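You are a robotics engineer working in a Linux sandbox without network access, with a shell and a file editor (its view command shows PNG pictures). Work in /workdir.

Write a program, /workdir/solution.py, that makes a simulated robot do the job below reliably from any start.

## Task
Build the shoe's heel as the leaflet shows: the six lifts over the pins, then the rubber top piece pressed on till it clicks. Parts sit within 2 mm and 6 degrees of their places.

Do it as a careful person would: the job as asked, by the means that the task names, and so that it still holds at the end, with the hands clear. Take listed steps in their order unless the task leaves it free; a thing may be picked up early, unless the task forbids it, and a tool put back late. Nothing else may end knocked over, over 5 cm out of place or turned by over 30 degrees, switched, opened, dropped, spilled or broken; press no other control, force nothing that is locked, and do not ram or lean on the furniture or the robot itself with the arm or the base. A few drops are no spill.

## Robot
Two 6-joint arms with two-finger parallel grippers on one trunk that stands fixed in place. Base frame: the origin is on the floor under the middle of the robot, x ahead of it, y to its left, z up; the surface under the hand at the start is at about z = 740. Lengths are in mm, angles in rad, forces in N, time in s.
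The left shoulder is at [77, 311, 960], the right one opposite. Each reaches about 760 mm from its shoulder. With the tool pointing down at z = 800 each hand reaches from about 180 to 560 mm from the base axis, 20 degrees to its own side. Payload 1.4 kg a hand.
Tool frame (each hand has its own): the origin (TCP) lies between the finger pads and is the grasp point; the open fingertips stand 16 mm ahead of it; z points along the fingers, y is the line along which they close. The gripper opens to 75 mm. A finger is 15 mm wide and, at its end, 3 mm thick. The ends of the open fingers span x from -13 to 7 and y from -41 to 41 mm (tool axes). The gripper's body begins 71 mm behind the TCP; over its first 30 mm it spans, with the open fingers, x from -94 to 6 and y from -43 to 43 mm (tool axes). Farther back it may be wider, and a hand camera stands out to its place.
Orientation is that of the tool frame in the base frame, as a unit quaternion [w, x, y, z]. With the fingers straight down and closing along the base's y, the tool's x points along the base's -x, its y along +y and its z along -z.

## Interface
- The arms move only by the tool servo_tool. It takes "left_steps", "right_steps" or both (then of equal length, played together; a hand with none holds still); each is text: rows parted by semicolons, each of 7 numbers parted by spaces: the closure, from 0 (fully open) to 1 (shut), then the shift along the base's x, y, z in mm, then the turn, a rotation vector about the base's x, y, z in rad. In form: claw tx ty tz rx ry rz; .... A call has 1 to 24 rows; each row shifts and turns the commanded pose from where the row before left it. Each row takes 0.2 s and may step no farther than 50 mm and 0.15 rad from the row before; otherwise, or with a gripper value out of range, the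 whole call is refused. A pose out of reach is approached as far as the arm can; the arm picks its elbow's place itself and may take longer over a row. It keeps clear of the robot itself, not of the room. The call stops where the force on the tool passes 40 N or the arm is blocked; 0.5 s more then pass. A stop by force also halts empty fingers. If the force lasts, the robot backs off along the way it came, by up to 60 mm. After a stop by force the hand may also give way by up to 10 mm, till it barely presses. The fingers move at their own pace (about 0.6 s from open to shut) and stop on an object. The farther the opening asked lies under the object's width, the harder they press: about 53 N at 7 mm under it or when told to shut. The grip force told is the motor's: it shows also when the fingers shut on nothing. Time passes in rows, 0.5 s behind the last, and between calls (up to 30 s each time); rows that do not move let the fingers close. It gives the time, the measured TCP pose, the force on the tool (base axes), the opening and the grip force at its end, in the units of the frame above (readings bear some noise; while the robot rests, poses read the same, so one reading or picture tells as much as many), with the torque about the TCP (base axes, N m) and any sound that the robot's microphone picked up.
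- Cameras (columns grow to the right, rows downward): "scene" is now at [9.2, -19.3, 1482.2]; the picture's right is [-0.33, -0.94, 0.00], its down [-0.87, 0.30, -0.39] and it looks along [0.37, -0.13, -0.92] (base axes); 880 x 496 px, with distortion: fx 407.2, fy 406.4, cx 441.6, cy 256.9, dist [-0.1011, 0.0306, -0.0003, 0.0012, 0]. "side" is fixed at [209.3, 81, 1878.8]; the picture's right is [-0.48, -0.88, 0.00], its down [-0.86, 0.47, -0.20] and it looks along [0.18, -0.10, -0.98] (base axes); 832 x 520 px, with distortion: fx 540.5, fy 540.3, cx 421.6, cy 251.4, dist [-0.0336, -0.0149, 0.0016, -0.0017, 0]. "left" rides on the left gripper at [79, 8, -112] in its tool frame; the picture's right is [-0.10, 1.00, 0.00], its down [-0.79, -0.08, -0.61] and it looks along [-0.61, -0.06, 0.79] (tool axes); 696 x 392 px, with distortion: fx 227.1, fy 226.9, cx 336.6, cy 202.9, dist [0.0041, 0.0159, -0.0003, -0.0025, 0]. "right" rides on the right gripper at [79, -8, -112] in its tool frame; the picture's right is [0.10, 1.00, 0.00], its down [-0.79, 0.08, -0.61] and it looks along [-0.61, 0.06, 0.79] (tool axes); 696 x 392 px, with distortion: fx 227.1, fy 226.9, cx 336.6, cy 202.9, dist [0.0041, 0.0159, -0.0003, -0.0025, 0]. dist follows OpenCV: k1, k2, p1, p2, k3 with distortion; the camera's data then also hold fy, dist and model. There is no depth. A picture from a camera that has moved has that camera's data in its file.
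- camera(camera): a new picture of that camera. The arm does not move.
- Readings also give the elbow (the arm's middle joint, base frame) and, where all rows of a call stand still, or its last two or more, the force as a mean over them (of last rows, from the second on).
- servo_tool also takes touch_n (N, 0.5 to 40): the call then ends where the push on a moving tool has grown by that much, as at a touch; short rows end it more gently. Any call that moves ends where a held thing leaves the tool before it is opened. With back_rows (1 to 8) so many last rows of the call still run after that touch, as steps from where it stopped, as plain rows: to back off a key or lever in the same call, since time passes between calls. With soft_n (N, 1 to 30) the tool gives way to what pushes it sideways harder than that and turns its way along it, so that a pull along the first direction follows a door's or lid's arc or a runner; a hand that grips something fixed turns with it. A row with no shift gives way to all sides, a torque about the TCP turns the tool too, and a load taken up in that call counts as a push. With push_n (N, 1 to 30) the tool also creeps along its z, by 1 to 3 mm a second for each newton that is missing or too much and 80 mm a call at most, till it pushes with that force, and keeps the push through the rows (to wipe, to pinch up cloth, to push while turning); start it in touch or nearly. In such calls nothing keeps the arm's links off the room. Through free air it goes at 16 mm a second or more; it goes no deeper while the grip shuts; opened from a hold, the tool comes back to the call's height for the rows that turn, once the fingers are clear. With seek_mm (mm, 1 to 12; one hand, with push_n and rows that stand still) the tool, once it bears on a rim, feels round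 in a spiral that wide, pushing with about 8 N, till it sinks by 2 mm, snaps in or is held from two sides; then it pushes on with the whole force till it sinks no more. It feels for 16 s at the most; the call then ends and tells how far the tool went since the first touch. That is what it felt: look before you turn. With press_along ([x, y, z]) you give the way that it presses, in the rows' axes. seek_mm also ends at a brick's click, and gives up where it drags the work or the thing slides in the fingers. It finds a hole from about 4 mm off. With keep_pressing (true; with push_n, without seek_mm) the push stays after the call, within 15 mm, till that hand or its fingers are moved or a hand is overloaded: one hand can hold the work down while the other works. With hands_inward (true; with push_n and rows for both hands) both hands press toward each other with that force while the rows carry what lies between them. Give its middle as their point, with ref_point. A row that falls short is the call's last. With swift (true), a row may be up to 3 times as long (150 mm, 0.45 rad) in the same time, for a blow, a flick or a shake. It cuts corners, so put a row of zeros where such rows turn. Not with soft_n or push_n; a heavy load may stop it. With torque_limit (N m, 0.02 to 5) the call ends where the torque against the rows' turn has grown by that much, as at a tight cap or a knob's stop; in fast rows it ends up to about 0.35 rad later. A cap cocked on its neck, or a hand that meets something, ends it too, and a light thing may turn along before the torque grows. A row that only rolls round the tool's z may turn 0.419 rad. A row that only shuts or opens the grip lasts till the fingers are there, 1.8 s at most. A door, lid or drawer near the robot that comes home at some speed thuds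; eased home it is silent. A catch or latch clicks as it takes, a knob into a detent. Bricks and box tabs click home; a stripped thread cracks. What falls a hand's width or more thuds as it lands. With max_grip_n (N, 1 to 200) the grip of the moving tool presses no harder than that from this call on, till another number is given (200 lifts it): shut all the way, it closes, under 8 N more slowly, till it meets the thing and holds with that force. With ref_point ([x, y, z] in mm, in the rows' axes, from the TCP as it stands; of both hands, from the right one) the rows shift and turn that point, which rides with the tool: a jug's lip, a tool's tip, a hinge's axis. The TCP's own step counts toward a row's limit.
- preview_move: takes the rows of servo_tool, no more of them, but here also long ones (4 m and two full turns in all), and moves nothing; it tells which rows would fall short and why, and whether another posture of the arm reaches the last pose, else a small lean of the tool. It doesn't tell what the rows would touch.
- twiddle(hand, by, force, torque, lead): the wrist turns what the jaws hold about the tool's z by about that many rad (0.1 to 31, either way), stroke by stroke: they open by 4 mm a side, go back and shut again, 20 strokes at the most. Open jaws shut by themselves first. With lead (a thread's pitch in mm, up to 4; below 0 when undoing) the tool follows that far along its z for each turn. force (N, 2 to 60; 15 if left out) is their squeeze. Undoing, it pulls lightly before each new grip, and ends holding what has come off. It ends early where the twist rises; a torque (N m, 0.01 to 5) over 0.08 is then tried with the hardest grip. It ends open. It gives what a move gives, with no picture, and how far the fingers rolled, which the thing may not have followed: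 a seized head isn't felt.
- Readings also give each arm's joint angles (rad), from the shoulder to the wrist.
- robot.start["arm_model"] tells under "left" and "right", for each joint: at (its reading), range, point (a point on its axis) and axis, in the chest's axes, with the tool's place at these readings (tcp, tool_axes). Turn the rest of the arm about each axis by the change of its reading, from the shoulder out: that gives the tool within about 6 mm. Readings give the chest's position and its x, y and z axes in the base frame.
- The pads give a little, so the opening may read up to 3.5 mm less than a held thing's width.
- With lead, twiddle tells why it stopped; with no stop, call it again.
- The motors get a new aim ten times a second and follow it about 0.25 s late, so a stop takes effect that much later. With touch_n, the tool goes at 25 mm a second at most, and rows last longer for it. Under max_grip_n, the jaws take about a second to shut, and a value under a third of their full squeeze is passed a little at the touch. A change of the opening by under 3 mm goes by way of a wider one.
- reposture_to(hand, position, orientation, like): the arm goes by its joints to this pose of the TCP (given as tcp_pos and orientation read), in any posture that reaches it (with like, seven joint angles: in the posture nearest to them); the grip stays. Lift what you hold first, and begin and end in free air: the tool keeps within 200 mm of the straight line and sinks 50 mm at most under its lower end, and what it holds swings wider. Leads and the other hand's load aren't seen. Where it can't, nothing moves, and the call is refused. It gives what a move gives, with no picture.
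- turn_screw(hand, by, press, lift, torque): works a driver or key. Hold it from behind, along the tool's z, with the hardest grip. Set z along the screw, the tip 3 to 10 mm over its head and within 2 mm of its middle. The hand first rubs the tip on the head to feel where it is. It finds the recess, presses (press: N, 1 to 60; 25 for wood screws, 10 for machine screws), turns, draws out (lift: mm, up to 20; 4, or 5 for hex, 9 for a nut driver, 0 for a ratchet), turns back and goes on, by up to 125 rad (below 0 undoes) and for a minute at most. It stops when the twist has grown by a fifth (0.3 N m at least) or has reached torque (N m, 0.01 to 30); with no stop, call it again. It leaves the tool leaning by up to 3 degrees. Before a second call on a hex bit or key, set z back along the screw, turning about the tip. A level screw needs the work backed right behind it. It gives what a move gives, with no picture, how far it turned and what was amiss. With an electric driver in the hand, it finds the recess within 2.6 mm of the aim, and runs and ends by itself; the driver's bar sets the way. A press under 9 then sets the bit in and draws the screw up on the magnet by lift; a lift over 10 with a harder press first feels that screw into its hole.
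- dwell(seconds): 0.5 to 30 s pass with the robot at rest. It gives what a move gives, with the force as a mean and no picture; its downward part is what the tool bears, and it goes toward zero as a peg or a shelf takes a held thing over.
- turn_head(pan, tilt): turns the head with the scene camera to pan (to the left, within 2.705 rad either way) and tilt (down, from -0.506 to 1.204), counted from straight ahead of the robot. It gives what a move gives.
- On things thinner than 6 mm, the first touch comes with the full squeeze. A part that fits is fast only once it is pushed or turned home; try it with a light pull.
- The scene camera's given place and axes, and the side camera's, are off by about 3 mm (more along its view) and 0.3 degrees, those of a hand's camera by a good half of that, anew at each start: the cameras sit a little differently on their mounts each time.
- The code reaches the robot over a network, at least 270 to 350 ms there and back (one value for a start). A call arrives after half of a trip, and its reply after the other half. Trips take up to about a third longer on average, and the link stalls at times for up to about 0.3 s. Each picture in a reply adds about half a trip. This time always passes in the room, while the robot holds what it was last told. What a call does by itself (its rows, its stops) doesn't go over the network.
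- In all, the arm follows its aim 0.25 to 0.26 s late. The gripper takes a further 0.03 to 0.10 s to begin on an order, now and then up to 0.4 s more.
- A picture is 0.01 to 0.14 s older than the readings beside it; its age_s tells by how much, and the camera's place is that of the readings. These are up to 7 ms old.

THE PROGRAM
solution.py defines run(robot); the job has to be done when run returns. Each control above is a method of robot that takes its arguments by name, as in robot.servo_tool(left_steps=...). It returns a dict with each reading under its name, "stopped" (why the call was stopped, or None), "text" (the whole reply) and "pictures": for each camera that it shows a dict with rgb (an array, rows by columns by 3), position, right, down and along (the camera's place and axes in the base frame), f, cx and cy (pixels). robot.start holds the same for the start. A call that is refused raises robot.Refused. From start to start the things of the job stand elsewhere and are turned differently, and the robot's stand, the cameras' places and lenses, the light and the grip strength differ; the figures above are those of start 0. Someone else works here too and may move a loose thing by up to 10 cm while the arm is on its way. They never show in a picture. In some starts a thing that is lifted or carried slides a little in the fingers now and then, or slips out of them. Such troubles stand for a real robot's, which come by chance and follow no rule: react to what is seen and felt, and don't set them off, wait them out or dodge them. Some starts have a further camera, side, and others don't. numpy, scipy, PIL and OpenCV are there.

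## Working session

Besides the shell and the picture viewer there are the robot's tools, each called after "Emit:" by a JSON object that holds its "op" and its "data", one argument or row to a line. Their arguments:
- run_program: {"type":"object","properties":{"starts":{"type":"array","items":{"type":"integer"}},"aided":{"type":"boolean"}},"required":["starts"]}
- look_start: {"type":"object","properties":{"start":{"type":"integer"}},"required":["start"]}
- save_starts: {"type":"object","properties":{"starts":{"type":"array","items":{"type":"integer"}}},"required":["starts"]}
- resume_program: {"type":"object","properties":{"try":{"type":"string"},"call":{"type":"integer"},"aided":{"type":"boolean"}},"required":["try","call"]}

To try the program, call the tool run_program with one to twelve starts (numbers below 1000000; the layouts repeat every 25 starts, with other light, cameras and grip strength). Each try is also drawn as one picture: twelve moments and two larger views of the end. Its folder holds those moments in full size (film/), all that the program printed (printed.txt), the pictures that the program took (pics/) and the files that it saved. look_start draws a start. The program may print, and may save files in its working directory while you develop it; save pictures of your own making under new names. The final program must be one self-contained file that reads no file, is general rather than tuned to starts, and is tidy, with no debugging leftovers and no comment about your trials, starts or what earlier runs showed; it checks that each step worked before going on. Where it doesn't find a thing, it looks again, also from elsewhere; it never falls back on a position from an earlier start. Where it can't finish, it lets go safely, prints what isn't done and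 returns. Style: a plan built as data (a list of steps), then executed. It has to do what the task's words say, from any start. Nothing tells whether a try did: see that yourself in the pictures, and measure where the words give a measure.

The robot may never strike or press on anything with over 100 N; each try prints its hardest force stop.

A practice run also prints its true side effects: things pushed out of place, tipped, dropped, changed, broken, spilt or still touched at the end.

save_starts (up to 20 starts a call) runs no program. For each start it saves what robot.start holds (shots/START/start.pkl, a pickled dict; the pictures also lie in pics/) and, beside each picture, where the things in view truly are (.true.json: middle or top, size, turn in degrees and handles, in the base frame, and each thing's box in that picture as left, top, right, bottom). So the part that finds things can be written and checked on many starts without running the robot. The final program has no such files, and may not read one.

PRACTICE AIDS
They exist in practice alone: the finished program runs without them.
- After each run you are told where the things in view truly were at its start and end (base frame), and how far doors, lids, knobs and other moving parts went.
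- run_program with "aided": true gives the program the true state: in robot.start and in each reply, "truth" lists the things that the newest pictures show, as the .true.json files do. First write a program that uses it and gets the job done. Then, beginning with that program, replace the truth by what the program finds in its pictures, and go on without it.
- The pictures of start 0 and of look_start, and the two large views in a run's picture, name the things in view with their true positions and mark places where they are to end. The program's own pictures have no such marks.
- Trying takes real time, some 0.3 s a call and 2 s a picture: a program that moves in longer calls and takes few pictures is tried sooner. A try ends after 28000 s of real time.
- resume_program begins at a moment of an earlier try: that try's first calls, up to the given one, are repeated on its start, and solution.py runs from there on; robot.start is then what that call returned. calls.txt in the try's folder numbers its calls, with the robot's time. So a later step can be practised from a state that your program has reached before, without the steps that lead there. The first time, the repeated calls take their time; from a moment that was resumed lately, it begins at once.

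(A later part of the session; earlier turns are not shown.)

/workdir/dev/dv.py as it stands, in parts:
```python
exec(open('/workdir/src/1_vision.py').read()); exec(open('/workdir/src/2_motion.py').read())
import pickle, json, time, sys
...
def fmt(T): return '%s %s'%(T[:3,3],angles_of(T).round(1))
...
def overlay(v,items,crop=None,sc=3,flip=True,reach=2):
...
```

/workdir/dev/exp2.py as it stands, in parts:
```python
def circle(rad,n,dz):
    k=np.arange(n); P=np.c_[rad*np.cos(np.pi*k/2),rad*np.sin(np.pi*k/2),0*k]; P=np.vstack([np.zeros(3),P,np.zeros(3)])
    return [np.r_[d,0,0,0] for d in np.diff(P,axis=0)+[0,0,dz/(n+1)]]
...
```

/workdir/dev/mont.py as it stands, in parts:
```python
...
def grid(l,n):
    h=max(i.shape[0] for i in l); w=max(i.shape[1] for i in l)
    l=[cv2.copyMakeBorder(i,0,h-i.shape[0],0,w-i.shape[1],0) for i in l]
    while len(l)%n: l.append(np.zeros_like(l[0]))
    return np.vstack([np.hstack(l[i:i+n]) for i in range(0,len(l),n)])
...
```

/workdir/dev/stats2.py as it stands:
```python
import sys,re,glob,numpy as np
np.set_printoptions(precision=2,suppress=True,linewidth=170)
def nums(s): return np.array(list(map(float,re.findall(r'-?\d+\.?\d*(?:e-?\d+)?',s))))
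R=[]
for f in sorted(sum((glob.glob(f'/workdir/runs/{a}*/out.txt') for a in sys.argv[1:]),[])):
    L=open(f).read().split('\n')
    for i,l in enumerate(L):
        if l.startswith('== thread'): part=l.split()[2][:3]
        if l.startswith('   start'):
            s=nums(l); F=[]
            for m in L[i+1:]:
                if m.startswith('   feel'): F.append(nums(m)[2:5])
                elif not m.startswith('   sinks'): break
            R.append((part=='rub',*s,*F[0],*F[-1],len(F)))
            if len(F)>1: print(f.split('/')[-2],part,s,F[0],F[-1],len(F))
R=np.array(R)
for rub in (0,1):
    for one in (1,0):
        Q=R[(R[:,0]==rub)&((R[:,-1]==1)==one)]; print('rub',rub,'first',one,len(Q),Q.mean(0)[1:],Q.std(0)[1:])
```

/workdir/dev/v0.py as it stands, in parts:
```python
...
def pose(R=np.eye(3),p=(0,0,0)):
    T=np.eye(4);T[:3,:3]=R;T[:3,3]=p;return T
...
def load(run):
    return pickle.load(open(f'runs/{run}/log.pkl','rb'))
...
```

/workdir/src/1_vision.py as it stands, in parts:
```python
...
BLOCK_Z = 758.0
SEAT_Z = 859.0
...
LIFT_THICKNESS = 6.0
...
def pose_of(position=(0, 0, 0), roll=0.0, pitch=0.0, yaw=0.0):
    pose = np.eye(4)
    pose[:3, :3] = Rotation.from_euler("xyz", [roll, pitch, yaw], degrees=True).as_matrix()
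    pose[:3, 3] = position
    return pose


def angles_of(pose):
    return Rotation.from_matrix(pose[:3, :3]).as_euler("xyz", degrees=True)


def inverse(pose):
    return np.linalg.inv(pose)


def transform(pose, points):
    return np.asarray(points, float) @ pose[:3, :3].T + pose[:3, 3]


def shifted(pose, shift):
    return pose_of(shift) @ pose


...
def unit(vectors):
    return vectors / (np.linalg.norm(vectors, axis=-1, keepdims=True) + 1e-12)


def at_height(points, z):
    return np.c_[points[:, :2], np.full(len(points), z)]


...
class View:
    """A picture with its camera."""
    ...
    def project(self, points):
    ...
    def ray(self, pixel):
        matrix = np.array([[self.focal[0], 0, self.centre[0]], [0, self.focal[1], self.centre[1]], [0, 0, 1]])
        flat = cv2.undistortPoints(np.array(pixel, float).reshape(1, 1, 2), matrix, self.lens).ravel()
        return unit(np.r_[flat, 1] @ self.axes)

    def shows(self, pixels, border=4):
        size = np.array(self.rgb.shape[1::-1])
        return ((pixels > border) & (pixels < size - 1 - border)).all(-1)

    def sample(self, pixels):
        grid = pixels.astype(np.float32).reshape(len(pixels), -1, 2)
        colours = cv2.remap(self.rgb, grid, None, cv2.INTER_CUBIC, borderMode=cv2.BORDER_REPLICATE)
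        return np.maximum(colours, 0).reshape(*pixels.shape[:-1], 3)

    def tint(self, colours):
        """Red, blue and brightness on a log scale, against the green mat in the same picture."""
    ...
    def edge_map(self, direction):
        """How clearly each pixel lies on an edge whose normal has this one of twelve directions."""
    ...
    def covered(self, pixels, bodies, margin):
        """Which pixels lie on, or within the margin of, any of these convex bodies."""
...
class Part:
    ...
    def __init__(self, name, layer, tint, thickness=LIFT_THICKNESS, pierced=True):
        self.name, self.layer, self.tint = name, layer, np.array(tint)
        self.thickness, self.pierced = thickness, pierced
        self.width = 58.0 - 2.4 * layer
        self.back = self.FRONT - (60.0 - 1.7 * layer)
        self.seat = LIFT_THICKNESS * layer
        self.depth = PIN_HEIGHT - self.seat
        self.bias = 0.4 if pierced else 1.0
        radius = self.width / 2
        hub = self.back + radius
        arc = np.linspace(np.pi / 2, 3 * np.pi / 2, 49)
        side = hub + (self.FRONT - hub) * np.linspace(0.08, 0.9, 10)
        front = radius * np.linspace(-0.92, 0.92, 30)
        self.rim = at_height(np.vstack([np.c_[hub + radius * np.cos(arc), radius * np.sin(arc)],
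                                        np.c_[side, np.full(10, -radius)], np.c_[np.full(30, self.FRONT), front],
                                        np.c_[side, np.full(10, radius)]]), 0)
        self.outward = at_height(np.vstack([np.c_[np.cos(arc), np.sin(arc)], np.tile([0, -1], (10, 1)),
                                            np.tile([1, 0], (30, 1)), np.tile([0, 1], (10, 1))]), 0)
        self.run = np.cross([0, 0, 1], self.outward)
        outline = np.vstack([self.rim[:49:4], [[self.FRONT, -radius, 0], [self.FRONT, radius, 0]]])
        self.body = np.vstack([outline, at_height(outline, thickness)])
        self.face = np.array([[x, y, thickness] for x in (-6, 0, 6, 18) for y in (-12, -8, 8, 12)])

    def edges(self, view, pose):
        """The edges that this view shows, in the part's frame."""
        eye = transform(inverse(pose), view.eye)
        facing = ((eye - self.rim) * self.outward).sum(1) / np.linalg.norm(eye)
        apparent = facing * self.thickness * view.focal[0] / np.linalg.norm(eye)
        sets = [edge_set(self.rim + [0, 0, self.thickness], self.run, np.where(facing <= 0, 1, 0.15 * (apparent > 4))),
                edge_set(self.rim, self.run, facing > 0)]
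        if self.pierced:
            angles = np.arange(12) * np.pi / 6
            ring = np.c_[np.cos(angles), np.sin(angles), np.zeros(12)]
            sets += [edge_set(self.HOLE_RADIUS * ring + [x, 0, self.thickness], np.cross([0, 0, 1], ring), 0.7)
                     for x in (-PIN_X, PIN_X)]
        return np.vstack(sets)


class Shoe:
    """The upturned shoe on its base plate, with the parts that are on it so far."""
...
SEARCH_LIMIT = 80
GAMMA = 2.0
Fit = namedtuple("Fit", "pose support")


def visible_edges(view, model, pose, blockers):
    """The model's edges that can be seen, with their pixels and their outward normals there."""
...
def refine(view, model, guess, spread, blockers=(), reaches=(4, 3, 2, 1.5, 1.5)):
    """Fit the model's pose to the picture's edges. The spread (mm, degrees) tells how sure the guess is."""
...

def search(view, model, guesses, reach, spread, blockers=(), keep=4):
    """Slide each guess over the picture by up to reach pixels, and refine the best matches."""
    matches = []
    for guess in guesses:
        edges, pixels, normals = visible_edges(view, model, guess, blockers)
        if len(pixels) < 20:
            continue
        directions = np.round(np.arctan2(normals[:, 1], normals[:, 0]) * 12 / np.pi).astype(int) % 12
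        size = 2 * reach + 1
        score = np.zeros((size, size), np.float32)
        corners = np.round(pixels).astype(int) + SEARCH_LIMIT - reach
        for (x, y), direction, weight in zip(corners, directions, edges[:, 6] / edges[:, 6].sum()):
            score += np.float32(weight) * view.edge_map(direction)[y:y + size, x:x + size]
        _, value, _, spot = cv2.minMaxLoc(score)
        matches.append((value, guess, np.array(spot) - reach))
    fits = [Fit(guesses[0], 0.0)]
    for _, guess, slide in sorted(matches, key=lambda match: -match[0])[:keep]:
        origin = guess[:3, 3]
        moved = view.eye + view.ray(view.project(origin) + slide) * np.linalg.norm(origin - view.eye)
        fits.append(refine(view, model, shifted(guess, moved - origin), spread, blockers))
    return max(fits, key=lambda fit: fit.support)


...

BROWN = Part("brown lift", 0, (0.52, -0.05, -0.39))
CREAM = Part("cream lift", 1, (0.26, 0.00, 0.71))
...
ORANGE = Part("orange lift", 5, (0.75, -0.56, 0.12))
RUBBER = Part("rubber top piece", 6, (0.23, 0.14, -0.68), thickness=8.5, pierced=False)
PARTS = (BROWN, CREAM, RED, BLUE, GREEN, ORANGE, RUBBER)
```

```bash
cd /workdir; grep -A12 "== thread rubber" runs/015_start26/out.txt | cut -c1-130; grep -A14 "== thread rubber" runs/015_start6/out.txt | cut -c1-130;  grep -A30 "== thread rubber" runs/015_start8/out.txt | cut -c1-130
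```

```text
== thread rubber top piece call 285
   settle [-0.8  -0.61 -1.67]
  hold 42.4 [-1.03  0.76 -0.05] [-0.   0.  -0.1] 0.72 tip [ 6.01 -0.13  2.74]
  heel [487.89 -28.3  854.82] [ -2.1   2.7 -15.9] 0.65
  rel [-1.22 -1.62  4.08] [-0.1 -0.1 -0.3] true [489.0, -22.0, 907.0] -15 1
   settle [ 0.   -0.01  0.38]
   start [ 1.06 -0.06  4.37]
   SOUND heard: snap
   feel [1. 0.] [ 1.14 -0.35 -4.04] [-2.8 -2.8 -0.2]
== press rubber top piece call 289
  hold 42.4 [0.19 0.24 0.03] [-0.1 -0.4 -0.1] 0.82 tip [ 5.83 -0.37  2.67]
  heel [488.36 -28.21 854.58] [ -2.1   2.8 -16. ] 0.62
  rel [ 0.86 -0.35 -3.78] [ 0.1 -0.8  0.2] true [491.0, -21.0, 899.0] -14 0
== thread rubber top piece call 263
   settle [-0.96 -0.81 -1.28]
  hold 42.3 [-1.28  0.72 -0.32] [-0.1  0.1 -0.4] 0.78 tip [ 4.12 -0.79  1.94]
  heel [486.97 -39.7  856.74] [0.5 2.8 2.4] 0.75
  rel [-2.57 -0.87  3.89] [-0.4  0.4 -0.5] true [488.0, -36.0, 907.0] 2 1
   settle [-0.32  0.61 -0.02]
   start [0.63 0.65 4.  ]
   SOUND heard: snap
   feel [1. 0.] [ 1.64  0.55 -4.75] [0.5 0.6 1.9]
== press rubber top piece call 267
  hold 42.3 [ 0.14 -0.83  0.13] [-0.1 -0.1  0.2] 0.86 tip [3.98 0.03 1.81]
  heel [487.52 -40.21 856.29] [0.5 2.8 2.4] 0.77
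  rel [ 1.27  0.24 -4.19] [-0.2 -0.8  0.2] true [492.0, -35.0, 899.0] 2 0
== check rubber top piece call 271
  heel [486.39 -40.25 857.18] [0.4 2.6 2.7] 0.73
== thread rubber top piece call 267
   settle [ 0.14 -0.4   0.1 ]
  hold 42.3 [-1.52  0.25 -0.02] [-0.1  0.2 -0.4] 0.73 tip [ 4.6  -0.61  3.58]
  heel [490.83 -14.23 863.47] [ 1.9  0.4 -7.8] 0.60
  rel [-0.71 -0.67  6.14] [-0.2  0.3 -0.3] true [494.0, -21.0, 910.0] -10 1
   settle [-1.27 -0.07 -3.16]
   settle [0.03 0.73 0.24]
   start [0.91 0.73 4.24]
   feel [1. 0.] [ 2.16  1.87 -0.55] [-7.7 -6.5 -0.3]
   feel [ 2.2  -0.93] [ 3.16  0.93 -0.05] [-4.4 -2.8  0.4]
   feel [ 3.4 -1.4] [ 3.53  0.8  -0.06] [-5.1 -3.9  0.5]
   feel [ 4.6 -1.8] [ 4.51  1.05 -0.15] [-2.6 -2.4 -0.3]
   feel [ 4.6 -1.8] [ 4.51  1.05 -0.15] [-2.6 -2.4 -0.3]
   feel [ 3.4  -2.32] [ 4.18  1.59 -0.34] [-7.1 -6.6 -1.2]
   feel [ 2.2  -3.12] [ 4.63  0.75 -0.14] [-2.8 -2.3  0.2]
   feel [ 1.  -3.5] [ 4.49  0.74 -0.03] [-3.2 -2.1  0.3]
   feel [-0.2  -3.86] [3.63 0.42 0.17] [-3.7 -2.1 -0.6]
   feel [-1.4  -4.07] [ 2.6   0.14 -0.04] [-3.9 -3.2 -1.9]
   feel [-2.6  -4.14] [2.51 0.07 0.07] [-1.2 -1.7  0.4]
   feel [-3.8  -4.18] [ 0.81 -0.63 -0.54] [-2.6 -2.3 -0.2]
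   feel [-5.   -3.86] [ 0.15  0.02 -1.14] [-2.1 -2.6 -1. ]
   feel [-6.2  -3.87] [-0.06  0.41 -2.94] [-2.8 -2.9 -1.1]
== press rubber top piece call 284
  hold 42.3 [ 0.82 -0.34  0.09] [ 0.1 -0.3  0.1] 0.73 tip [ 3.8  -0.26  3.46]
  heel [490.1  -13.95 863.36] [ 1.8  0.4 -7.6] 0.59
  rel [ 1.54 -0.19 -2.74] [ 1.8 -1.7 -0.2] true [496.0, -21.0, 901.0] -9 2
  press 10 [ 3.08 -0.28 -3.56] [-3.7 -2.1  0.1]
  press 16 [ 2.96 -0.1  -4.46] [-8.1 -7.4  0.7]
   SOUND heard: snap
  press 22 [ 3.41 -1.06 -5.67] [-5.5 -3.6  4.5]
== check rubber top piece call 291
```

```bash
cd /workdir; sed -i "s/elif not m.startswith('   sinks')/elif not m.startswith(('   sinks','   SOUND'))/" dev/stats2.py; python dev/stats2.py 015 | tail -13; python dev/stats2.py 013_start3 013_start5 013_start12 | tail -8;  grep -A22 "== thread brown" runs/015_start27/out.txt | cut -c1-130
```

```text
015_start15 cre [-0.3  -0.82  2.23] [2.37 1.91 0.84] [ 1.57 -0.08 -7.76] 8
015_start15 blu [0.92 0.28 4.76] [ 0.82  0.85 -0.94] [ 0.42 -0.26 -9.34] 2
015_start15 gre [1.25 0.08 3.94] [ 0.91  0.39 -3.65] [  1.09  -0.4  -11.85] 2
015_start26 bro [0.32 0.52 3.36] [0.32 0.11 0.15] [ 2.14 -0.11 -8.05] 3
015_start27 bro [-0.28 -0.05  3.32] [-0.26  1.13 -1.32] [ 0.83 -0.84 -1.85] 9
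015_start27 rub [ 0.99 -0.07  4.34] [ 0.99 -0.55 -1.19] [ 0.82 -0.5  -4.28] 2
015_start7 rub [ 1.31 -0.22  5.23] [ 1.48  0.35 -0.4 ] [ 1.22 -0.91 -4.15] 3
015_start8 rub [0.91 0.73 4.24] [ 2.16  1.87 -0.55] [-0.06  0.41 -2.94] 14
015_start9 bro [0.55 0.03 3.17] [-0.23  0.71 -2.09] [ 0.27 -0.76 -8.04] 3
rub 0 first 1 61 [ 0.39  0.    4.03  0.29  0.13 -9.08  0.29  0.13 -9.08  1.  ] [0.4  0.44 0.62 0.57 0.65 1.17 0.57 0.65 1.17 0.  ]
rub 0 first 0 11 [ 0.34 -0.08  3.45  0.96  0.73 -1.6   0.62 -0.48 -8.63  6.  ] [0.61 0.41 0.65 0.77 0.71 1.76 1.2  0.51 2.96 5.05]
rub 1 first 1 8 [ 0.91  0.2   4.43  0.84  0.64 -3.7   0.84  0.64 -3.7   1.  ] [0.27 0.36 0.51 0.59 0.69 0.61 0.59 0.69 0.61 0.  ]
rub 1 first 0 4 [ 1.07  0.11  4.34  1.64  0.28 -1.04  0.79 -0.43 -4.12  5.25] [0.15 0.37 0.59 0.45 0.99 0.64 0.51 0.5  0.77 5.07]
013_start12 gre [0.71 0.03 4.64] [0.84 0.25 0.99] [ 3.52  0.18 -8.54] 5
013_start3 rub [ 1.68 -0.52  1.34] [ 1.56  0.48 -1.71] [ 1.45  0.53 -3.61] 2
013_start5 bro [ 1.06 -0.2   5.17] [ 2.33  1.02 -3.64] [  2.47   0.74 -10.14] 2
rub 0 first 1 16 [ 0.43  0.04  3.78  0.66  0.29 -9.05  0.66  0.29 -9.05  1.  ] [0.34 0.37 0.62 0.7  0.5  1.27 0.7  0.5  1.27 0.  ]
rub 0 first 0 2 [ 0.89 -0.09  4.9   1.58  0.64 -1.33  3.    0.46 -9.34  3.5 ] [0.18 0.12 0.27 0.75 0.39 2.31 0.52 0.28 0.8  1.5 ]
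rub 1 first 1 2 [ 1.85  0.11  4.25  2.67  0.61 -4.13  2.67  0.61 -4.13  1.  ] [0.03 0.06 0.04 0.29 0.22 0.82 0.29 0.22 0.82 0.  ]
rub 1 first 0 1 [ 1.68 -0.52  1.34  1.56  0.48 -1.71  1.45  0.53 -3.61  2.  ] [0. 0. 0. 0. 0. 0. 0. 0. 0. 0.]
== thread brown lift call 20
   settle [-1.98 -1.54 -2.85]
  hold 56.4 [-0.03  0.29  0.23] [ 0. -0. -0.] 0.82 tip [ 5.32 -0.82  0.29]
  heel [485.55  -6.77 863.82] [ 0.4 -0.3  0.6] 0.72
  rel [-1.27 -1.69  2.9 ] [-0.2  0.1 -0.6] true [482.0, -13.0, 905.0] -1 1
   settle [-0.53  0.02 -0.7 ]
   start [-0.28 -0.05  3.32]
   feel [0.4 0. ] [-0.26  1.13 -1.32] [-4.3 -3.   1.2]
   feel [ 1.6  -0.56] [ 0.48  0.24 -1.41] [-3.2 -2.7  1.2]
   feel [ 2.8  -0.68] [ 0.54  0.01 -1.51] [-4.1 -2.5  1.1]
   feel [ 4.   -0.69] [ 0.61 -0.23 -1.6 ] [-4.9 -3.4  0.3]
   feel [ 5.2  -0.57] [ 0.63 -0.36 -1.59] [-4.9 -2.4  0.9]
   feel [ 6.4  -0.39] [ 0.56 -0.39 -1.68] [-4.8 -4.3  1. ]
   feel [ 7.6 -0.2] [ 0.75 -0.67 -1.97] [-9.4 -7.5 -1. ]
   feel [8.8  0.14] [ 0.8  -0.79 -1.86] [-5.7 -2.8  0.9]
   feel [10.    0.53] [ 0.83 -0.84 -1.85] [-6.1 -3.6  0.9]
   sinks [ 0.83 -0.84 -1.85] [ -1.1   -0.33 -12.99]
== seat brown lift call 34
  hold 56.4 [-0.06 -0.13 -0.01] [0.  0.2 0. ] 0.75 tip [ 5.38 -0.7   0.32]
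  heel [485.12  -6.89 864.26] [ 0.4 -0.3  0.7] 0.70
  rel [ -0.76  -0.35 -13.43] [0.2 0.4 0.3] true [483.0, -12.0, 889.0] -1 1
  seat [ -0.5    0.98 -40.35] -40.0 [-3.4 -2.9 -0.3]
== check brown lift call 40
```

```bash
cd /workdir; for s in 13 9; do awk '/== fetch/{p=$3} /sight right/{l=$0} /== carry/{getline h; print p,l,h}' runs/015_start$s/out.txt | sed 's/true.*hold/ hold/; s/  */ /g' | cut -c1-130; done
```

```text
brown sight right [ 542.07 -378.63 764.54] [ 1.3 -3.9 10. ] 0.78 tint 0.15 hold 56.6 [-0.42 1.18 1.69] [ 1.5 -0.2 0.4] 0.77 tip [ 
cream sight right [343.68 21.34 749.45] [5.5 4.1 4.5] 0.74 tint 0.16 hold 54.0 [-1.99 -1.24 0.48] [-0.2 -4.8 0. ] 0.78 tip [ 7.18 
red sight right [ 447.39 -283.75 764.85] [ 1.6 0.8 16.8] 0.69 tint 0.15 hold 51.8 [-2.92 0.41 0.09] [ 2. -5. 0.2] 0.85 tip [ 8.77 
blue sight right [343.57 21.03 749.71] [ 5.5 -0.8 4.3] 0.81 tint 0.18 hold 49.2 [1.03 0.25 0.9 ] [-0.4 -0.2 -0.5] 0.81 tip [ 4.9 0
green sight right [343.04 20.01 748.98] [ 5.4 -0.7 3.6] 0.71 tint 0.16 hold 47.0 [1.94 0.52 0.31] [ 0.2 -0.5 -0.1] 0.72 tip [ 3.88
orange sight right [ 538.13 -281.3 765.35] [ 3.4 -3.2 -7. ] 0.86 tint 0.07 hold 44.8 [-0.61 0.67 1.46] [4.8 0. 0.2] 0.86 tip [ 4.8
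rubber sight right [344.49 20.33 749.92] [ 5.6 -1. 4.1] 0.90 tint 0.23 hold 42.2 [ 0.81 0.01 -0.17] [ 0.1 -0.5 -0.5] 0.82 tip [4.7
brown sight right [ 548.72 -337.28 760.87] [-1.9 -0.9 15.3] 0.86 tint 0.13 hold 56.6 [ 0.24 0.95 -0.34] [ 0.4 -0.5 0.1] 0.82 tip [
cream sight right [350.85 12.93 745.07] [1. 2.8 3.7] 0.75 tint 0.16 hold 54.2 [-3.17 1.05 -0.18] [ 0.2 -4.4 -0.2] 0.82 tip [ 8.17 
red sight right [ 445.14 -255.83 760.6 ] [-1.6 -1.2 22.1] 0.90 tint 0.15 hold 51.8 [0.58 0.78 0.5 ] [-0.3 -0.5 -0.3] 0.87 tip [ 4.
blue sight right [349.03 15.62 745.57] [ 1. -2. 3.3] 0.87 tint 0.16 hold 49.3 [0.1 0.65 0.48] [ 0.1 0.1 -0.8] 0.87 tip [ 4.44 -0.7
green sight right [349.61 14.81 744.79] [ 1.2 -1.8 2.9] 0.78 tint 0.14 true [353.0, 2.0, 743.0] 3 0 OFF AIM [-3.72 0.16 -7.96 -0.0
orange sight right [ 537.2 -242.79 761.28] [-0.9 -2.3 -1.9] 0.89 tint 0.12 hold 44.8 [0.39 1.35 1.03] [ 3.8 -0.2 -0. ] 0.89 tip [ 
rubber sight right [349.82 14.6 746.01] [ 1.3 -2. 3.8] 0.95 tint 0.19 hold 42.4 [0.93 1.32 0.17] [-0.7 -0.4 -0.3] 0.88 tip [ 4.19 
```

```bash
cd /workdir; cp src/1_vision.py tmp/1_vision_v2.py; cp src/3_task.py tmp/3_task_v2.py; cp src/2_motion.py tmp/2_motion_v2.py; python - <<'EOF'
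p='src/1_vision.py'; s=open(p).read()
s=s.replace("""        self.face = np.array([[x, y, thickness] for x in (-6, 0, 6, 18) for y in (-12, -8, 8, 12)])
""","""        self.face = np.array([[x, y, thickness] for x in (-6, 0, 6, 18) for y in (-12, -8, 8, 12)])
        self.border = at_height(self.rim - 4 * self.outward, thickness)
        self.border = self.border[(self.border[:, 0] < self.FRONT - 3.9) & (abs(self.border[:, 1]) < radius - 3.9)]
        self.middle = np.array([(self.FRONT + self.back) / 2, 0, thickness])
""")
a=s.index("def search(view"); b=s.index("BROWN = Part")
s=s[:a]+'''def matches(view, model, guesses, reach, spread, blockers, keep):
    """Slide each guess over the picture by up to reach pixels, and refine those that match best."""
    found = []
    for guess in guesses:
        edges, pixels, normals = visible_edges(view, model, guess, blockers)
        if len(pixels) < 20:
            continue
        directions = np.round(np.arctan2(normals[:, 1], normals[:, 0]) * 12 / np.pi).astype(int) % 12
        size = 2 * reach + 1
        score = np.zeros((size, size), np.float32)
        corners = np.round(pixels).astype(int) + SEARCH_LIMIT - reach
        for (x, y), direction, weight in zip(corners, directions, edges[:, 6] / edges[:, 6].sum()):
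            score += np.float32(weight) * view.edge_map(direction)[y:y + size, x:x + size]
        _, value, _, spot = cv2.minMaxLoc(score)
        found.append((value, guess, np.array(spot) - reach))
    for _, guess, slide in sorted(found, key=lambda match: -match[0])[:keep]:
        origin = guess[:3, 3]
        slid = view.eye + view.ray(view.project(origin) + slide) * np.linalg.norm(origin - view.eye)
        yield refine(view, model, shifted(guess, slid - origin), spread, blockers)


def best_of(fits):
    return max(fits, key=lambda fit: fit.support, default=Fit(np.eye(4), 0.0))


def search(view, model, guesses, reach, spread, blockers=(), keep=4):
    return best_of(matches(view, model, guesses, reach, spread, blockers, keep))


def variations(view, pose, depths, turns, rolls=(0,), pitches=(0,), pivot=(0, 0, 0)):
    """The pose moved along the line of sight and turned about its own axes through the pivot."""
    sight, centred, back = unit(pose[:3, 3] - view.eye), pose @ pose_of(pivot), pose_of(-np.array(pivot))
    return [shifted(centred, depth * sight) @ pose_of(roll=roll, pitch=pitch, yaw=turn) @ back
            for depth in depths for turn in turns for roll in rolls for pitch in pitches]


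def tint_distance(tints, tint):
    return np.linalg.norm((tints - tint) * [1, 1, 0.35], axis=-1)


def face_tint(view, part, pose):
    return view.tint(np.median(view.sample(view.project(transform(pose, part.face))), 0))


def search_part(view, part, guesses, reach, spread, blockers, keep=8):
    """Like search, but a fit counts only as far as its whole face is seen to have the part's colour."""
    def weighed(fit):
        face = face_tint(view, part, fit.pose)
        border = view.project(transform(fit.pose, part.border))
        seen = view.shows(border) & ~view.covered(border, blockers, 0.0)
        even = np.mean(seen / (1 + (tint_distance(view.tint(view.sample(border)), face) / 0.22) ** 4))
        return Fit(fit.pose, fit.support * even ** 2 / (1 + (tint_distance(face, part.tint) / TINT_SLACK) ** 4))

    return best_of(map(weighed, matches(view, part, guesses, reach, spread, blockers, keep)))


def survey_shoe(view, shoe):
    """Find the shoe in a picture from above."""
    guesses = [pose_of((x, y, SEAT_Z), yaw=yaw)
               for x in (440, 540) for y in (-150, 0, 150) for yaw in range(-42, 43, 6)]
    rough = search(view, shoe, guesses, 60, (30, 30, 30, 0.5, 0.5, 10))
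    sight = rough.pose[:3, 3] - view.eye
    level = pose_of(view.eye + sight * (SEAT_Z - view.eye[2]) / sight[2], yaw=angles_of(rough.pose)[2])
    return search(view, shoe, variations(view, level, (0,), range(-6, 7, 2)), 6, (30, 30, 2, 0.3, 0.3, 10))


def colour_spots(view, part, height):
    """The places at this height where the picture has a patch of the part's colour."""
    x, y = np.meshgrid(np.arange(130, 760, 2.0), np.arange(-620, 620, 2.0), indexing="ij")
    places = np.stack([x, y, np.full_like(x, height)], -1)
    pixels = view.project(places)
    tints = view.tint(cv2.GaussianBlur(view.sample(pixels), (0, 0), 1.0))
    likeness = (np.exp(-(tint_distance(tints, part.tint) / 0.13) ** 2) * view.shows(pixels)).astype(np.float32)
    spots = cv2.GaussianBlur(likeness, (0, 0), 5) - cv2.GaussianBlur(likeness, (0, 0), 15)
    for _ in range(5):
        _, value, _, spot = cv2.minMaxLoc(spots)
        if value < 0.12:
            break
        cv2.circle(spots, spot, 20, 0, -1)
        yield places[spot[1], spot[0]]


def survey_part(view, part, blockers, level=BLOCK_Z, tilts=(0,)):
    """Find a loose part that lies at about this level: patches of its colour first, then its outline."""
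    slack = 0.2 + max(tilts) / 2
    fits = []
    for spot in colour_spots(view, part, level + part.thickness):
        guesses = variations(view, pose_of(spot - part.middle), (0,), range(0, 360, 10), tilts, tilts, part.middle)
        fits.append(search_part(view, part, guesses, 6, (20, 20, slack, slack, slack, 20), blockers))
    return best_of(fits)


'''+s[b:]
s=s.replace("GAMMA = 2.0\n","GAMMA = 2.0\nTINT_SLACK = 0.33\n")
open(p,'w').write(s)
EOF
cat > dev/t_loc.py <<'EOF'
# head survey on all logged scene pictures
exec(open('dev/dv.py').read())
import glob
def truepose(t,p): return pose_of((*t['centre'][:2],t['centre'][2]-p.thickness/2),yaw=t['yaw']+90)@pose_of((-p.middle[0],0,0))
good={p.name:[] for p in PARTS}; false={p.name:[] for p in PARTS}
for r in sys.argv[1:]:
    L=pickle.load(open(f'runs/{r}/log.pkl','rb')); k=0
    for i,(n,kw,rep) in enumerate(L):
        if n!='camera' or kw['camera']!='scene': continue
        v=View(rep['pictures']['scene']); T={t['name'].split()[0]:t for t in rep['truth'] if 'tray' not in t['name']}
        t=T['upturned']; S=pose_of((*t['centre'][:2],SEAT_Z),yaw=t['yaw']+90)@pose_of((-91,0,0)); B=[transform(S,Shoe().body)]
        k+=1
        for p in PARTS:
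            t=T.get(p.name.split()[0])
            loose=t and t['centre'][2]<800
            if loose and t['centre'][2]>750 and k%4!=1 or not loose and k%4!=0: continue
            f=survey_part(v,p,B)
            if loose:
                E=inverse(truepose(t,p))@f.pose; bad=np.linalg.norm(E[:2,3])>25 or abs(angles_of(E)[2])>12
                good[p.name].append(f.support*(not bad))
                if bad: print('BAD',r,i,p.name,fmt(E),f.support)
            else:
                false[p.name].append(f.support)
                if f.support>0.25: print('FALSE',r,i,p.name,fmt(f.pose),f.support)
for p in PARTS: print(p.name,len(good[p.name]),np.percentile(good[p.name],[0,5,50]),'false',np.max(false[p.name]+[0]).round(2))
EOF
export OMP_NUM_THREADS=1 OPENBLAS_NUM_THREADS=1; (python dev/t_loc.py 015_start{6,7,8,9,10,11} 013_start{1,4,12} > tmp/o1.txt 2>&1 & python dev/t_loc.py 015_start{13,14,15,26,27,29} 013_start{2,3,5} > tmp/o2.txt 2>&1; wait); cat tmp/o1.txt tmp/o2.txt
```

```text
FALSE 015_start6 158 cream lift [650.   139.1  764.17] [ 0.  -0.   1.9] 0.42297534135940823
FALSE 015_start6 252 cream lift [649.87 138.89 764.17] [ 0.  -0.   0.9] 0.43163937772541
FALSE 015_start7 169 brown lift [455.66 262.19 752.9 ] [ -0.    0.1 179.4] 0.258502227485382
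FALSE 015_start7 169 cream lift [528.82 630.55 770.4 ] [-0.  -0.  -1.4] 0.3775516581159076
FALSE 015_start7 248 brown lift [455.68 264.95 752.9 ] [ -0.    0.  179.2] 0.2805160057801114
FALSE 015_start7 248 cream lift [522.01 632.92 768.01] [ 0.   0.  -1.5] 0.40001901560749115
FALSE 015_start8 160 cream lift [520.82 634.86 771.64] [-0.  -0.   1.2] 0.47064091044082296
FALSE 015_start8 236 cream lift [552.86 640.14 765.21] [ 0.   0.  96.3] 0.5413479414313984
FALSE 015_start9 166 cream lift [443.46 621.63 766.99] [ -0.   -0.  117.7] 0.351537060386607
FALSE 015_start9 272 cream lift [453.99 620.65 766.52] [ -0.   0. 117.] 0.34625847265462695
FALSE 015_start10 156 cream lift [683.62 505.7  753.54] [ -0.    0.  -67.3] 0.3779778915184255
FALSE 015_start10 255 cream lift [549.07 630.76 764.37] [ -0.   -0.  147.1] 0.36745323709844235
FALSE 015_start10 255 green lift [723.54  40.07 752.06] [   0.     0.  -168.9] 0.2912974885099877
BAD 015_start11 8 orange lift [10.21  2.65  0.89] [-0.  -0.  93.5] 0.40241006214652253
BAD 015_start11 85 orange lift [9.13 2.76 2.29] [-0.  -0.  93.4] 0.4145701135322603
FALSE 015_start11 156 cream lift [768.48 142.9  769.51] [   0.     0.  -104.3] 0.5496996272268564
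BAD 015_start11 178 orange lift [10.48  2.44  0.89] [-0. -0. 94.] 0.43801264969467996
FALSE 015_start11 254 cream lift [768.18 142.83 769.77] [   0.     0.  -104.1] 0.5468977662817491
BAD 013_start1 8 orange lift [ 8.69 -0.52  2.4 ] [-0. -0. 92.] 0.43021448915937544
BAD 013_start1 8 rubber top piece [ -24.45 -253.28   -1.05] [ 0.  -0.  88.2] 0.5833216503744976
BAD 013_start1 128 orange lift [ 8.91 -0.7   2.39] [-0.  -0.  93.3] 0.4332505452117024
BAD 013_start1 128 rubber top piece [ -24.53 -253.35   -1.05] [-0.  -0.  88.1] 0.568654696306398
FALSE 013_start1 227 cream lift [521.11 636.95 773.02] [ -0.   -0.1 105.7] 0.4503647901134709
BAD 013_start1 270 orange lift [10.18 -0.89  0.91] [-0.  -0.  94.4] 0.4152796470145022
FALSE 013_start1 404 cream lift [548.09 636.44 769.  ] [  0.    0.  175.8] 0.40816440992890873
FALSE 013_start1 553 cream lift [742.1  383.74 751.68] [ -0.   -0.  -75.4] 0.4158429679727065
BAD 013_start4 144 rubber top piece [ -58.64 -286.61   -3.13] [ 0.  -0.  87.8] 0.5835216964364143
FALSE 013_start4 259 cream lift [519.66 634.21 770.72] [-0.  -0.   0.2] 0.39260176388667656
BAD 013_start4 281 rubber top piece [ -59.15 -286.87   -1.99] [-0.  -0.  88.2] 0.5710485320090549
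FALSE 013_start4 443 cream lift [520.09 634.84 772.04] [  0.    0.  -91.7] 0.4146103679631292
BAD 013_start12 8 orange lift [3.61 2.39 0.89] [-0.  -0.  91.6] 0.3515226977057018
BAD 013_start12 61 cream lift [406.79 539.88  31.14] [-0.  -0.  80.8] 0.547674838592133
BAD 013_start12 86 orange lift [3.56 2.35 0.89] [-0.  -0.  91.4] 0.3443506078332156
FALSE 013_start12 168 cream lift [542.79 639.47 772.7 ] [ 0.  -0.  98.7] 0.440433278911291
BAD 013_start12 190 orange lift [2.36 2.83 2.41] [-0.  -0.  91.7] 0.3507775303524144
FALSE 013_start12 272 cream lift [659.47 369.21 751.23] [ -0.   -0.  -74.2] 0.48749386497992175
FALSE 013_start12 272 green lift [719.36  42.63 752.16] [ 0.   0.  89.3] 0.3719762107855175
brown lift 9 [0.8  0.8  0.88] false 0.28
cream lift 18 [0.   0.45 0.6 ] false 0.55
red lift 18 [0.75 0.75 0.84] false 0.0
blue lift 28 [0.61 0.64 0.83] false 0.02
green lift 28 [0.52 0.52 0.79] false 0.37
orange lift 28 [0.   0.   0.36] false 0.0
rubber top piece 44 [0.   0.   0.71] false 0
BAD 015_start13 8 orange lift [3.79 5.32 0.73] [-0. -0. 88.] 0.4024237110576088
BAD 015_start13 82 orange lift [3.87 5.15 0.72] [-0.  -0.  88.5] 0.376345516699896
FALSE 015_start13 171 cream lift [118.55 449.89 760.69] [  0.   -0.  -56.5] 0.3756625588980826
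BAD 015_start13 194 orange lift [3.84 5.25 0.72] [-0.  -0.  88.7] 0.3849614118349544
FALSE 015_start13 271 cream lift [118.9  450.85 759.55] [ -0.    0.  -56.5] 0.3684582132335289
FALSE 015_start14 165 cream lift [554.16 634.05 765.03] [ -0.    0.  179.7] 0.3486681810004862
FALSE 015_start14 260 cream lift [744.35 389.02 753.09] [  0.   -0.  171.5] 0.36887096525864316
FALSE 015_start15 183 cream lift [429.4  622.47 760.51] [  0.    0.  116.4] 0.37572054889066947
FALSE 015_start15 279 cream lift [542.61 629.11 767.85] [ -0.   -0.  149.4] 0.3647792157520797
FALSE 015_start15 279 green lift [712.67  48.49 752.01] [-0.  -0.  96.6] 0.37863344682898525
BAD 015_start26 8 orange lift [ 8.43 -3.48  0.94] [-0.  -0.  94.2] 0.4316894309199535
BAD 015_start26 8 rubber top piece [ -24.46 -258.02    0.21] [-0.  -0.  87.7] 0.5229879261469715
BAD 015_start26 86 orange lift [ 8.31 -3.49  0.93] [-0.  -0.  94.3] 0.41438113519727887
BAD 015_start26 86 rubber top piece [ -23.68 -257.72   -1.1 ] [-0.  -0.  87.8] 0.5574827053247037
FALSE 015_start26 161 cream lift [554.71 635.23 763.66] [ 0.   0.  91.4] 0.46246279795151685
BAD 015_start26 182 orange lift [ 8.29 -3.35  0.94] [-0.  -0.  93.9] 0.4214654024404851
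BAD 015_start26 182 rubber top piece [ -23.64 -257.71   -1.1 ] [-0.  -0.  87.7] 0.5388467294137163
FALSE 015_start26 252 cream lift [546.54 627.59 774.21] [ -0.    0.  -91.7] 0.45415860781014716
BAD 015_start27 8 orange lift [1.19 0.22 1.77] [-0.  -0.  98.8] 0.31995732394855364
BAD 015_start27 92 orange lift [1.04 0.22 1.77] [-0.  -0.  98.6] 0.32909008935876266
FALSE 015_start27 170 cream lift [540.   631.51 767.59] [-0.  -0.  97.4] 0.4684162777938669
BAD 015_start27 190 orange lift [2.02 0.12 0.65] [-0.1 -0.  99. ] 0.33628236616153284
FALSE 015_start27 265 cream lift [746.19 409.73 753.78] [ -0.   -0.  -71.8] 0.3863713834200944
BAD 015_start29 8 orange lift [ 1.11 -2.63 -1.06] [-0. -0. 82.] 0.3811310395661144
FALSE 015_start29 165 cream lift [516.39 635.73 771.35] [ 0.  -0.  -0.8] 0.43176842106469865
FALSE 015_start29 244 cream lift [516.4  635.6  771.34] [-0.  -0.  -0.9] 0.4406902341937968
BAD 013_start2 8 orange lift [-1.28 -2.75  2.26] [-0.  -0.  98.7] 0.3178600607396624
BAD 013_start2 127 orange lift [0.03 4.84 1.32] [ -0.    0.  -90.4] 0.30590087834342894
FALSE 013_start2 231 brown lift [425.33 254.49 753.04] [   0.     0.  -166.1] 0.26396740646066
FALSE 013_start2 231 cream lift [539.98 635.1  766.54] [ 0.  -0.  98.6] 0.44579952151227087
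BAD 013_start2 251 orange lift [-0.51 -3.31  1.77] [ -0.   -0.  102.2] 0.30977415992894025
FALSE 013_start2 382 cream lift [538.28 632.07 767.7 ] [-0.  -0.1 97.1] 0.5389891367012544
BAD 013_start3 8 orange lift [ 5.81 -7.08  0.72] [-0.  -0.  89.3] 0.39330905840731106
FALSE 013_start3 159 cream lift [550.25 630.08 764.71] [ -0.   -0.  156.3] 0.4122176114080558
FALSE 013_start3 254 cream lift [436.12 618.2  765.13] [  0.    0.  116.4] 0.3953820044680742
FALSE 013_start3 254 green lift [717.92  16.93 753.26] [-0.  -0.  93.2] 0.4019067983219651
BAD 013_start5 8 orange lift [8.34 4.87 1.01] [-0.   0.  87.6] 0.40517595009747615
BAD 013_start5 8 rubber top piece [-123.49 -261.55   -2.5 ] [ 0.  -0.  80.8] 0.619090345088425
BAD 013_start5 88 orange lift [10.29  4.13 -1.23] [-0.   0.  90.4] 0.4045315337850082
BAD 013_start5 88 rubber top piece [-123.24 -261.71   -2.52] [-0.  -0.  80.4] 0.6288943498199934
FALSE 013_start5 163 brown lift [247.84 594.25 759.54] [  0.    0.  156.8] 0.25390527174947986
FALSE 013_start5 163 cream lift [599.86 634.77 774.94] [ 0.   0.  95.6] 0.3890573128151418
BAD 013_start5 186 orange lift [12.52 11.73  0.41] [  0.   -0.  -91.7] 0.39967529755148085
FALSE 013_start5 261 cream lift [542.34 637.16 774.11] [ -0.    0.  104.7] 0.3982547717023085
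brown lift 9 [0.75 0.75 0.89] false 0.26
cream lift 18 [0.56 0.57 0.59] false 0.54
red lift 18 [0.63 0.66 0.9 ] false 0.0
blue lift 27 [0.55 0.58 0.82] false 0.01
green lift 27 [0.57 0.59 0.79] false 0.4
orange lift 27 [0. 0. 0.] false 0.0
rubber top piece 38 [0.   0.   0.75] false 0
```

```bash
cd /workdir; export OMP_NUM_THREADS=1 OPENBLAS_NUM_THREADS=1; cat > dev/t5.py <<'EOF'
exec(open('dev/dv.py').read())
ims=[]
for r,p in (('015_start26',ORANGE),('015_start27',ORANGE),('015_start26',CREAM),('013_start5',RUBBER)):
    rep=pickle.load(open(f'runs/{r}/log.pkl','rb'))[8][2]; v=View(rep['pictures']['scene']); T={t['name'].split()[0]:t for t in rep['truth'] if 'tray' not in t['name']}
    t=T[p.name.split()[0]]; G=pose_of((*t['centre'][:2],758),yaw=t['yaw']+90)@pose_of((-p.middle[0],0,0))
    f=search(v,p,[G],6,(20,20,.2,.2,.2,20)); g=survey_part(v,p,[])
    c=v.project(G[:3,3]).astype(int); crop=(c[0]-22,c[1]-22,c[0]+22,c[1]+22)
    for h in (f,g):
        face=face_tint(v,p,h.pose); b=v.project(transform(h.pose,p.border)); d=tint_distance(v.tint(v.sample(b)),face)
        print(r,p.name,fmt(inverse(G)@h.pose),'%.2f'%h.support,face,np.percentile(d,[50,75,90]))
        ims.append(overlay(v,[(p,h.pose,[])],crop if h is f or p is not RUBBER else None,sc=6,flip=False))
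cv2.imwrite('tmp/a.png',grid(ims,4))
EOF
python dev/t5.py
```

```text
015_start26 orange lift [ 4.81 -2.51  3.65] [ 0.   0.1 -2.5] 0.58 [ 0.76 -0.56  0.13] [0.11 0.4  0.52]
015_start26 orange lift [ 8.43 -3.48  0.94] [-0.  -0.  94.2] 0.43 [ 0.74 -0.52  0.16] [0.07 0.15 0.2 ]
015_start27 orange lift [ 0.41  1.19 -0.49] [ 0.   0.  -0.4] 0.64 [ 0.77 -0.58  0.13] [0.04 0.4  0.51]
015_start27 orange lift [1.19 0.22 1.77] [-0.  -0.  98.8] 0.32 [ 0.76 -0.57  0.14] [0.09 0.18 0.31]
015_start26 cream lift [ 5.34 -3.28  0.01] [-0.   0.   0.4] 0.63 [ 0.27 -0.01  0.73] [0.02 0.03 0.04]
015_start26 cream lift [ 4.17 -5.09  2.57] [-0.   0.   0.5] 0.63 [ 0.28 -0.01  0.73] [0.02 0.03 0.04]
013_start5 rubber top piece [3.52 1.72 3.91] [ 0.  -0.  -0.4] 0.73 [ 0.24  0.15 -0.68] [0.11 0.17 0.28]
013_start5 rubber top piece [-122.8  -261.56   -4.09] [ 0.  -0.  80.6] 0.54 [ 0.24  0.15 -0.6 ] [0.08 0.09 0.11]
```

View /workdir/tmp/a.png

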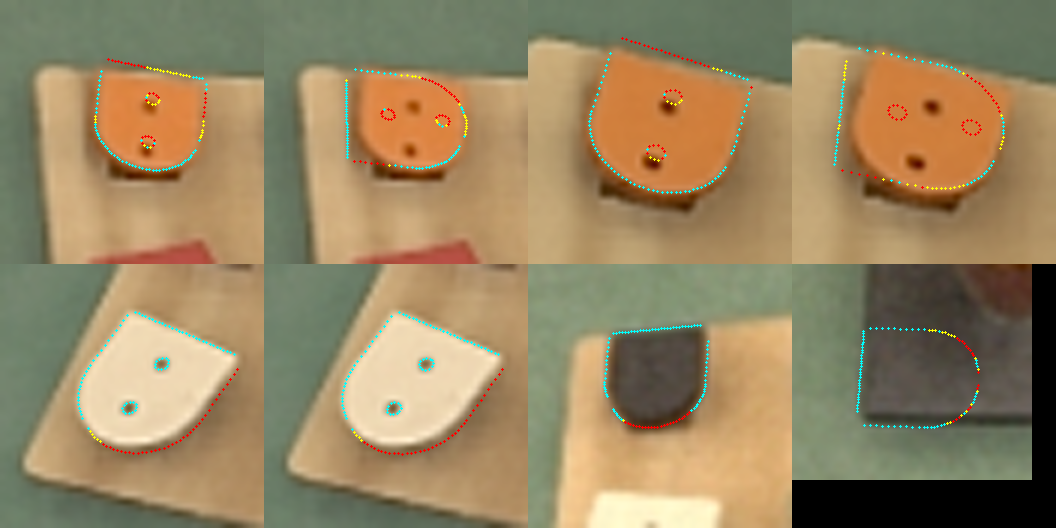

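```bash
cd /workdir; python - <<'EOF'
p='src/1_vision.py'; s=open(p).read()
a=s.index("def colour_spots("); b=s.index("BROWN = Part")
s=s[:a]+'''class Chart:
    """A picture as seen from straight above, true to scale for what lies at one level."""

    CELL = 2.0

    def __init__(self, view, level):
        x, y = np.meshgrid(np.arange(130, 760, self.CELL), np.arange(-620, 620, self.CELL), indexing="ij")
        self.places = np.stack([x, y, np.full_like(x, level + LIFT_THICKNESS)], -1)
        pixels = view.project(self.places)
        self.shown = view.shows(pixels)
        self.tints = view.tint(view.sample(pixels)).astype(np.float32)

    def likeness(self, tint, slack, window=np.s_[:, :]):
        likeness = 1 / (1 + (tint_distance(self.tints[window], tint) / slack) ** 4)
        return np.where(self.shown[window], likeness, 0.5).astype(np.float32)

    def stencil(self, part, yaw):
        """Weights that take the mean over a ring round the part from the mean over its face."""
        steps = self.CELL * np.arange(-25, 26)
        cells = np.stack([*np.meshgrid(steps, steps, indexing="ij"), np.zeros((51, 51))], -1)
        outside = part.distance(transform(pose_of(part.middle, yaw=-yaw), cells))
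        face, ring = np.clip(-outside / 3, 0, 1), np.clip(outside / 3, 0, 1) * (outside < 10)
        return (face / face.sum() - ring / ring.sum()).astype(np.float32)

    def find(self, part):
        """Patches of about the part's colour first; then each, in its own colour, against the outline."""
        stencils = {yaw: self.stencil(part, yaw) for yaw in range(-180, 180, 5)}
        spots = cv2.filter2D(self.likeness(part.tint, 0.17), -1, np.mean(list(stencils.values()), 0))
        spots = np.pad(spots[32:-32, 32:-32], 32)
        fits = []
        for _ in range(6):
            _, value, _, (column, row) = cv2.minMaxLoc(spots)
            if value < 0.15:
                break
            cv2.circle(spots, (column, row), 20, 0, -1)
            tint = np.median(self.tints[row - 6:row + 7, column - 6:column + 7], (0, 1))
            likeness = self.likeness(tint, SL, np.s_[row - 32:row + 33, column - 32:column + 33])
            for yaw, stencil in stencils.items():
                _, value, _, (right, down) = cv2.minMaxLoc(cv2.matchTemplate(likeness, stencil, cv2.TM_CCORR))
                pose = pose_of(self.places[row + down - 7, column + right - 7], yaw=yaw) @ pose_of(-part.middle)
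                fits.append(Fit(pose, value * part.resembles(tint)))
        return best_of(fits)

SL=0.13

'''+s[b:]
s=s.replace("""        return Fit(fit.pose, fit.support * even ** 2 / (1 + (tint_distance(face, part.tint) / TINT_SLACK) ** 4))
""","""        return Fit(fit.pose, fit.support * even ** 2 * part.resembles(face))
""").replace("TINT_SLACK = 0.33\n","")
s=s.replace('''    def edges(self, view, pose):
        """The edges that this view shows, in the part's frame."""''','''    def distance(self, points):
        """How far points in the part's frame lie outside its outline, seen from above."""
        x, y, radius = points[..., 0], points[..., 1], self.width / 2
        return np.maximum(np.hypot(np.minimum(x - self.back - radius, 0), y) - radius, x - self.FRONT)

    def resembles(self, tint):
        return 1 / (1 + (tint_distance(tint, self.tint) / 0.35) ** 4)

    def edges(self, view, pose):
        """The edges that this view shows, in the part's frame."""''')
s=s.replace("""        self.border = at_height(self.rim - 4 * self.outward, thickness)
        self.border = self.border[(self.border[:, 0] < self.FRONT - 3.9) & (abs(self.border[:, 1]) < radius - 3.9)]
""","""        border = at_height(self.rim - 4 * self.outward, thickness)
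        self.border = border[self.distance(border) < -3.9]
""")
open(p,'w').write(s)
EOF
cat > dev/mkscenes.py <<'EOF'
import pickle,glob
D=[]
for f in sorted(glob.glob('/workdir/runs/01[35]_*/log.pkl')):
    L=pickle.load(open(f,'rb')); k=0
    for i,(n,kw,rep) in enumerate(L):
        if n=='camera' and kw['camera']=='scene':
            T={t['name'].split()[0]:t for t in rep['truth'] if 'tray' not in t['name']}; k+=1
            if k==2 or any(t['centre'][2]<748 for n,t in T.items() if n not in('heel',)): D.append((f.split('/')[-2],i,rep['pictures']['scene'],T))
pickle.dump(D,open('/workdir/tmp/scenes.pkl','wb')); print(len(D))
EOF
cat > dev/t_loc.py <<'EOF'
# head survey on logged scene pictures
exec(open('dev/dv.py').read())
exec(sys.argv[1] if len(sys.argv)>1 else '')
def truepose(t,p): return pose_of((*t['centre'][:2],t['centre'][2]-p.thickness/2),yaw=t['yaw']+90)@pose_of((-p.middle[0],0,0))
good={p.name:[] for p in PARTS}; false={p.name:[] for p in PARTS}; t0=time.time(); D=pickle.load(open('tmp/scenes.pkl','rb'))
for r,i,pic,T in D:
    c=Chart(View(pic),BLOCK_Z)
    for p in PARTS:
        t=T.get(p.name.split()[0]); f=c.find(p)
        if t and t['centre'][2]<800:
            E=inverse(truepose(t,p))@f.pose; good[p.name].append((f.support,np.linalg.norm(E[:2,3]),abs(angles_of(E)[2])))
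        elif not(t and t['centre'][2]>=max(u['centre'][2] for u in T.values())): false[p.name].append(f.support)
for p in PARTS:
    g=np.array(good[p.name]); print(p.name[:6],len(g),'score',np.percentile(g[:,0],[0,5,50]),'xy',np.percentile(g[:,1],[50,95,100]),'yaw',np.percentile(g[:,2],[50,95,100]),'false',np.max(false[p.name]+[0]).round(2))
print((time.time()-t0)/len(D))
EOF
export OMP_NUM_THREADS=1 OPENBLAS_NUM_THREADS=1; python dev/mkscenes.py; (python dev/t_loc.py SL=0.11 > tmp/o1.txt 2>&1 & python dev/t_loc.py SL=0.16 > tmp/o2.txt 2>&1; wait); cat tmp/o1.txt tmp/o2.txt
```

```text
102
brown  18 score [0.8  0.82 0.84] xy [5.51 8.37 8.92] yaw [1. 4. 4.] false 0.36
cream  36 score [0.92 0.92 0.94] xy [ 5.1  12.29 14.  ] yaw [2. 3. 4.] false 0.64
red li 36 score [0.75 0.78 0.82] xy [5.43 6.85 7.28] yaw [1. 3. 4.] false 0.0
blue l 55 score [0.77 0.8  0.87] xy [ 5.42 11.05 15.  ] yaw [1.  3.3 5. ] false 0.0
green  73 score [0.56 0.63 0.85] xy [ 5.08  9.62 14.03] yaw [1. 3. 4.] false 0.51
orange 74 score [0.73 0.74 0.78] xy [ 5.78 11.22 14.87] yaw [ 2.  35.5 94. ] false 0
rubber 102 score [0.76 0.83 0.89] xy [ 5.42  9.22 15.14] yaw [1. 4. 5.] false 0
0.7760531645195157
brown  18 score [0.77 0.77 0.79] xy [5.93 7.48 8.92] yaw [1.   4.15 5.  ] false 0.39
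cream  36 score [0.81 0.82 0.88] xy [ 5.1  12.37 14.  ] yaw [2. 3. 4.] false 0.63
red li 36 score [0.85 0.86 0.9 ] xy [5.01 6.85 7.28] yaw [1. 3. 4.] false 0.0
blue l 55 score [0.85 0.87 0.92] xy [ 5.39 11.05 15.  ] yaw [2. 4. 5.] false 0.0
green  73 score [0.3  0.37 0.9 ] xy [  5.66 624.22 645.59] yaw [  2. 117. 171.] false 0.5
orange 74 score [0.8  0.81 0.84] xy [ 5.13 11.22 14.87] yaw [ 2.  35.5 94. ] false 0
rubber 102 score [0.82 0.85 0.89] xy [ 5.75  9.22 15.14] yaw [1. 4. 6.] false 0
0.773078909107283
```

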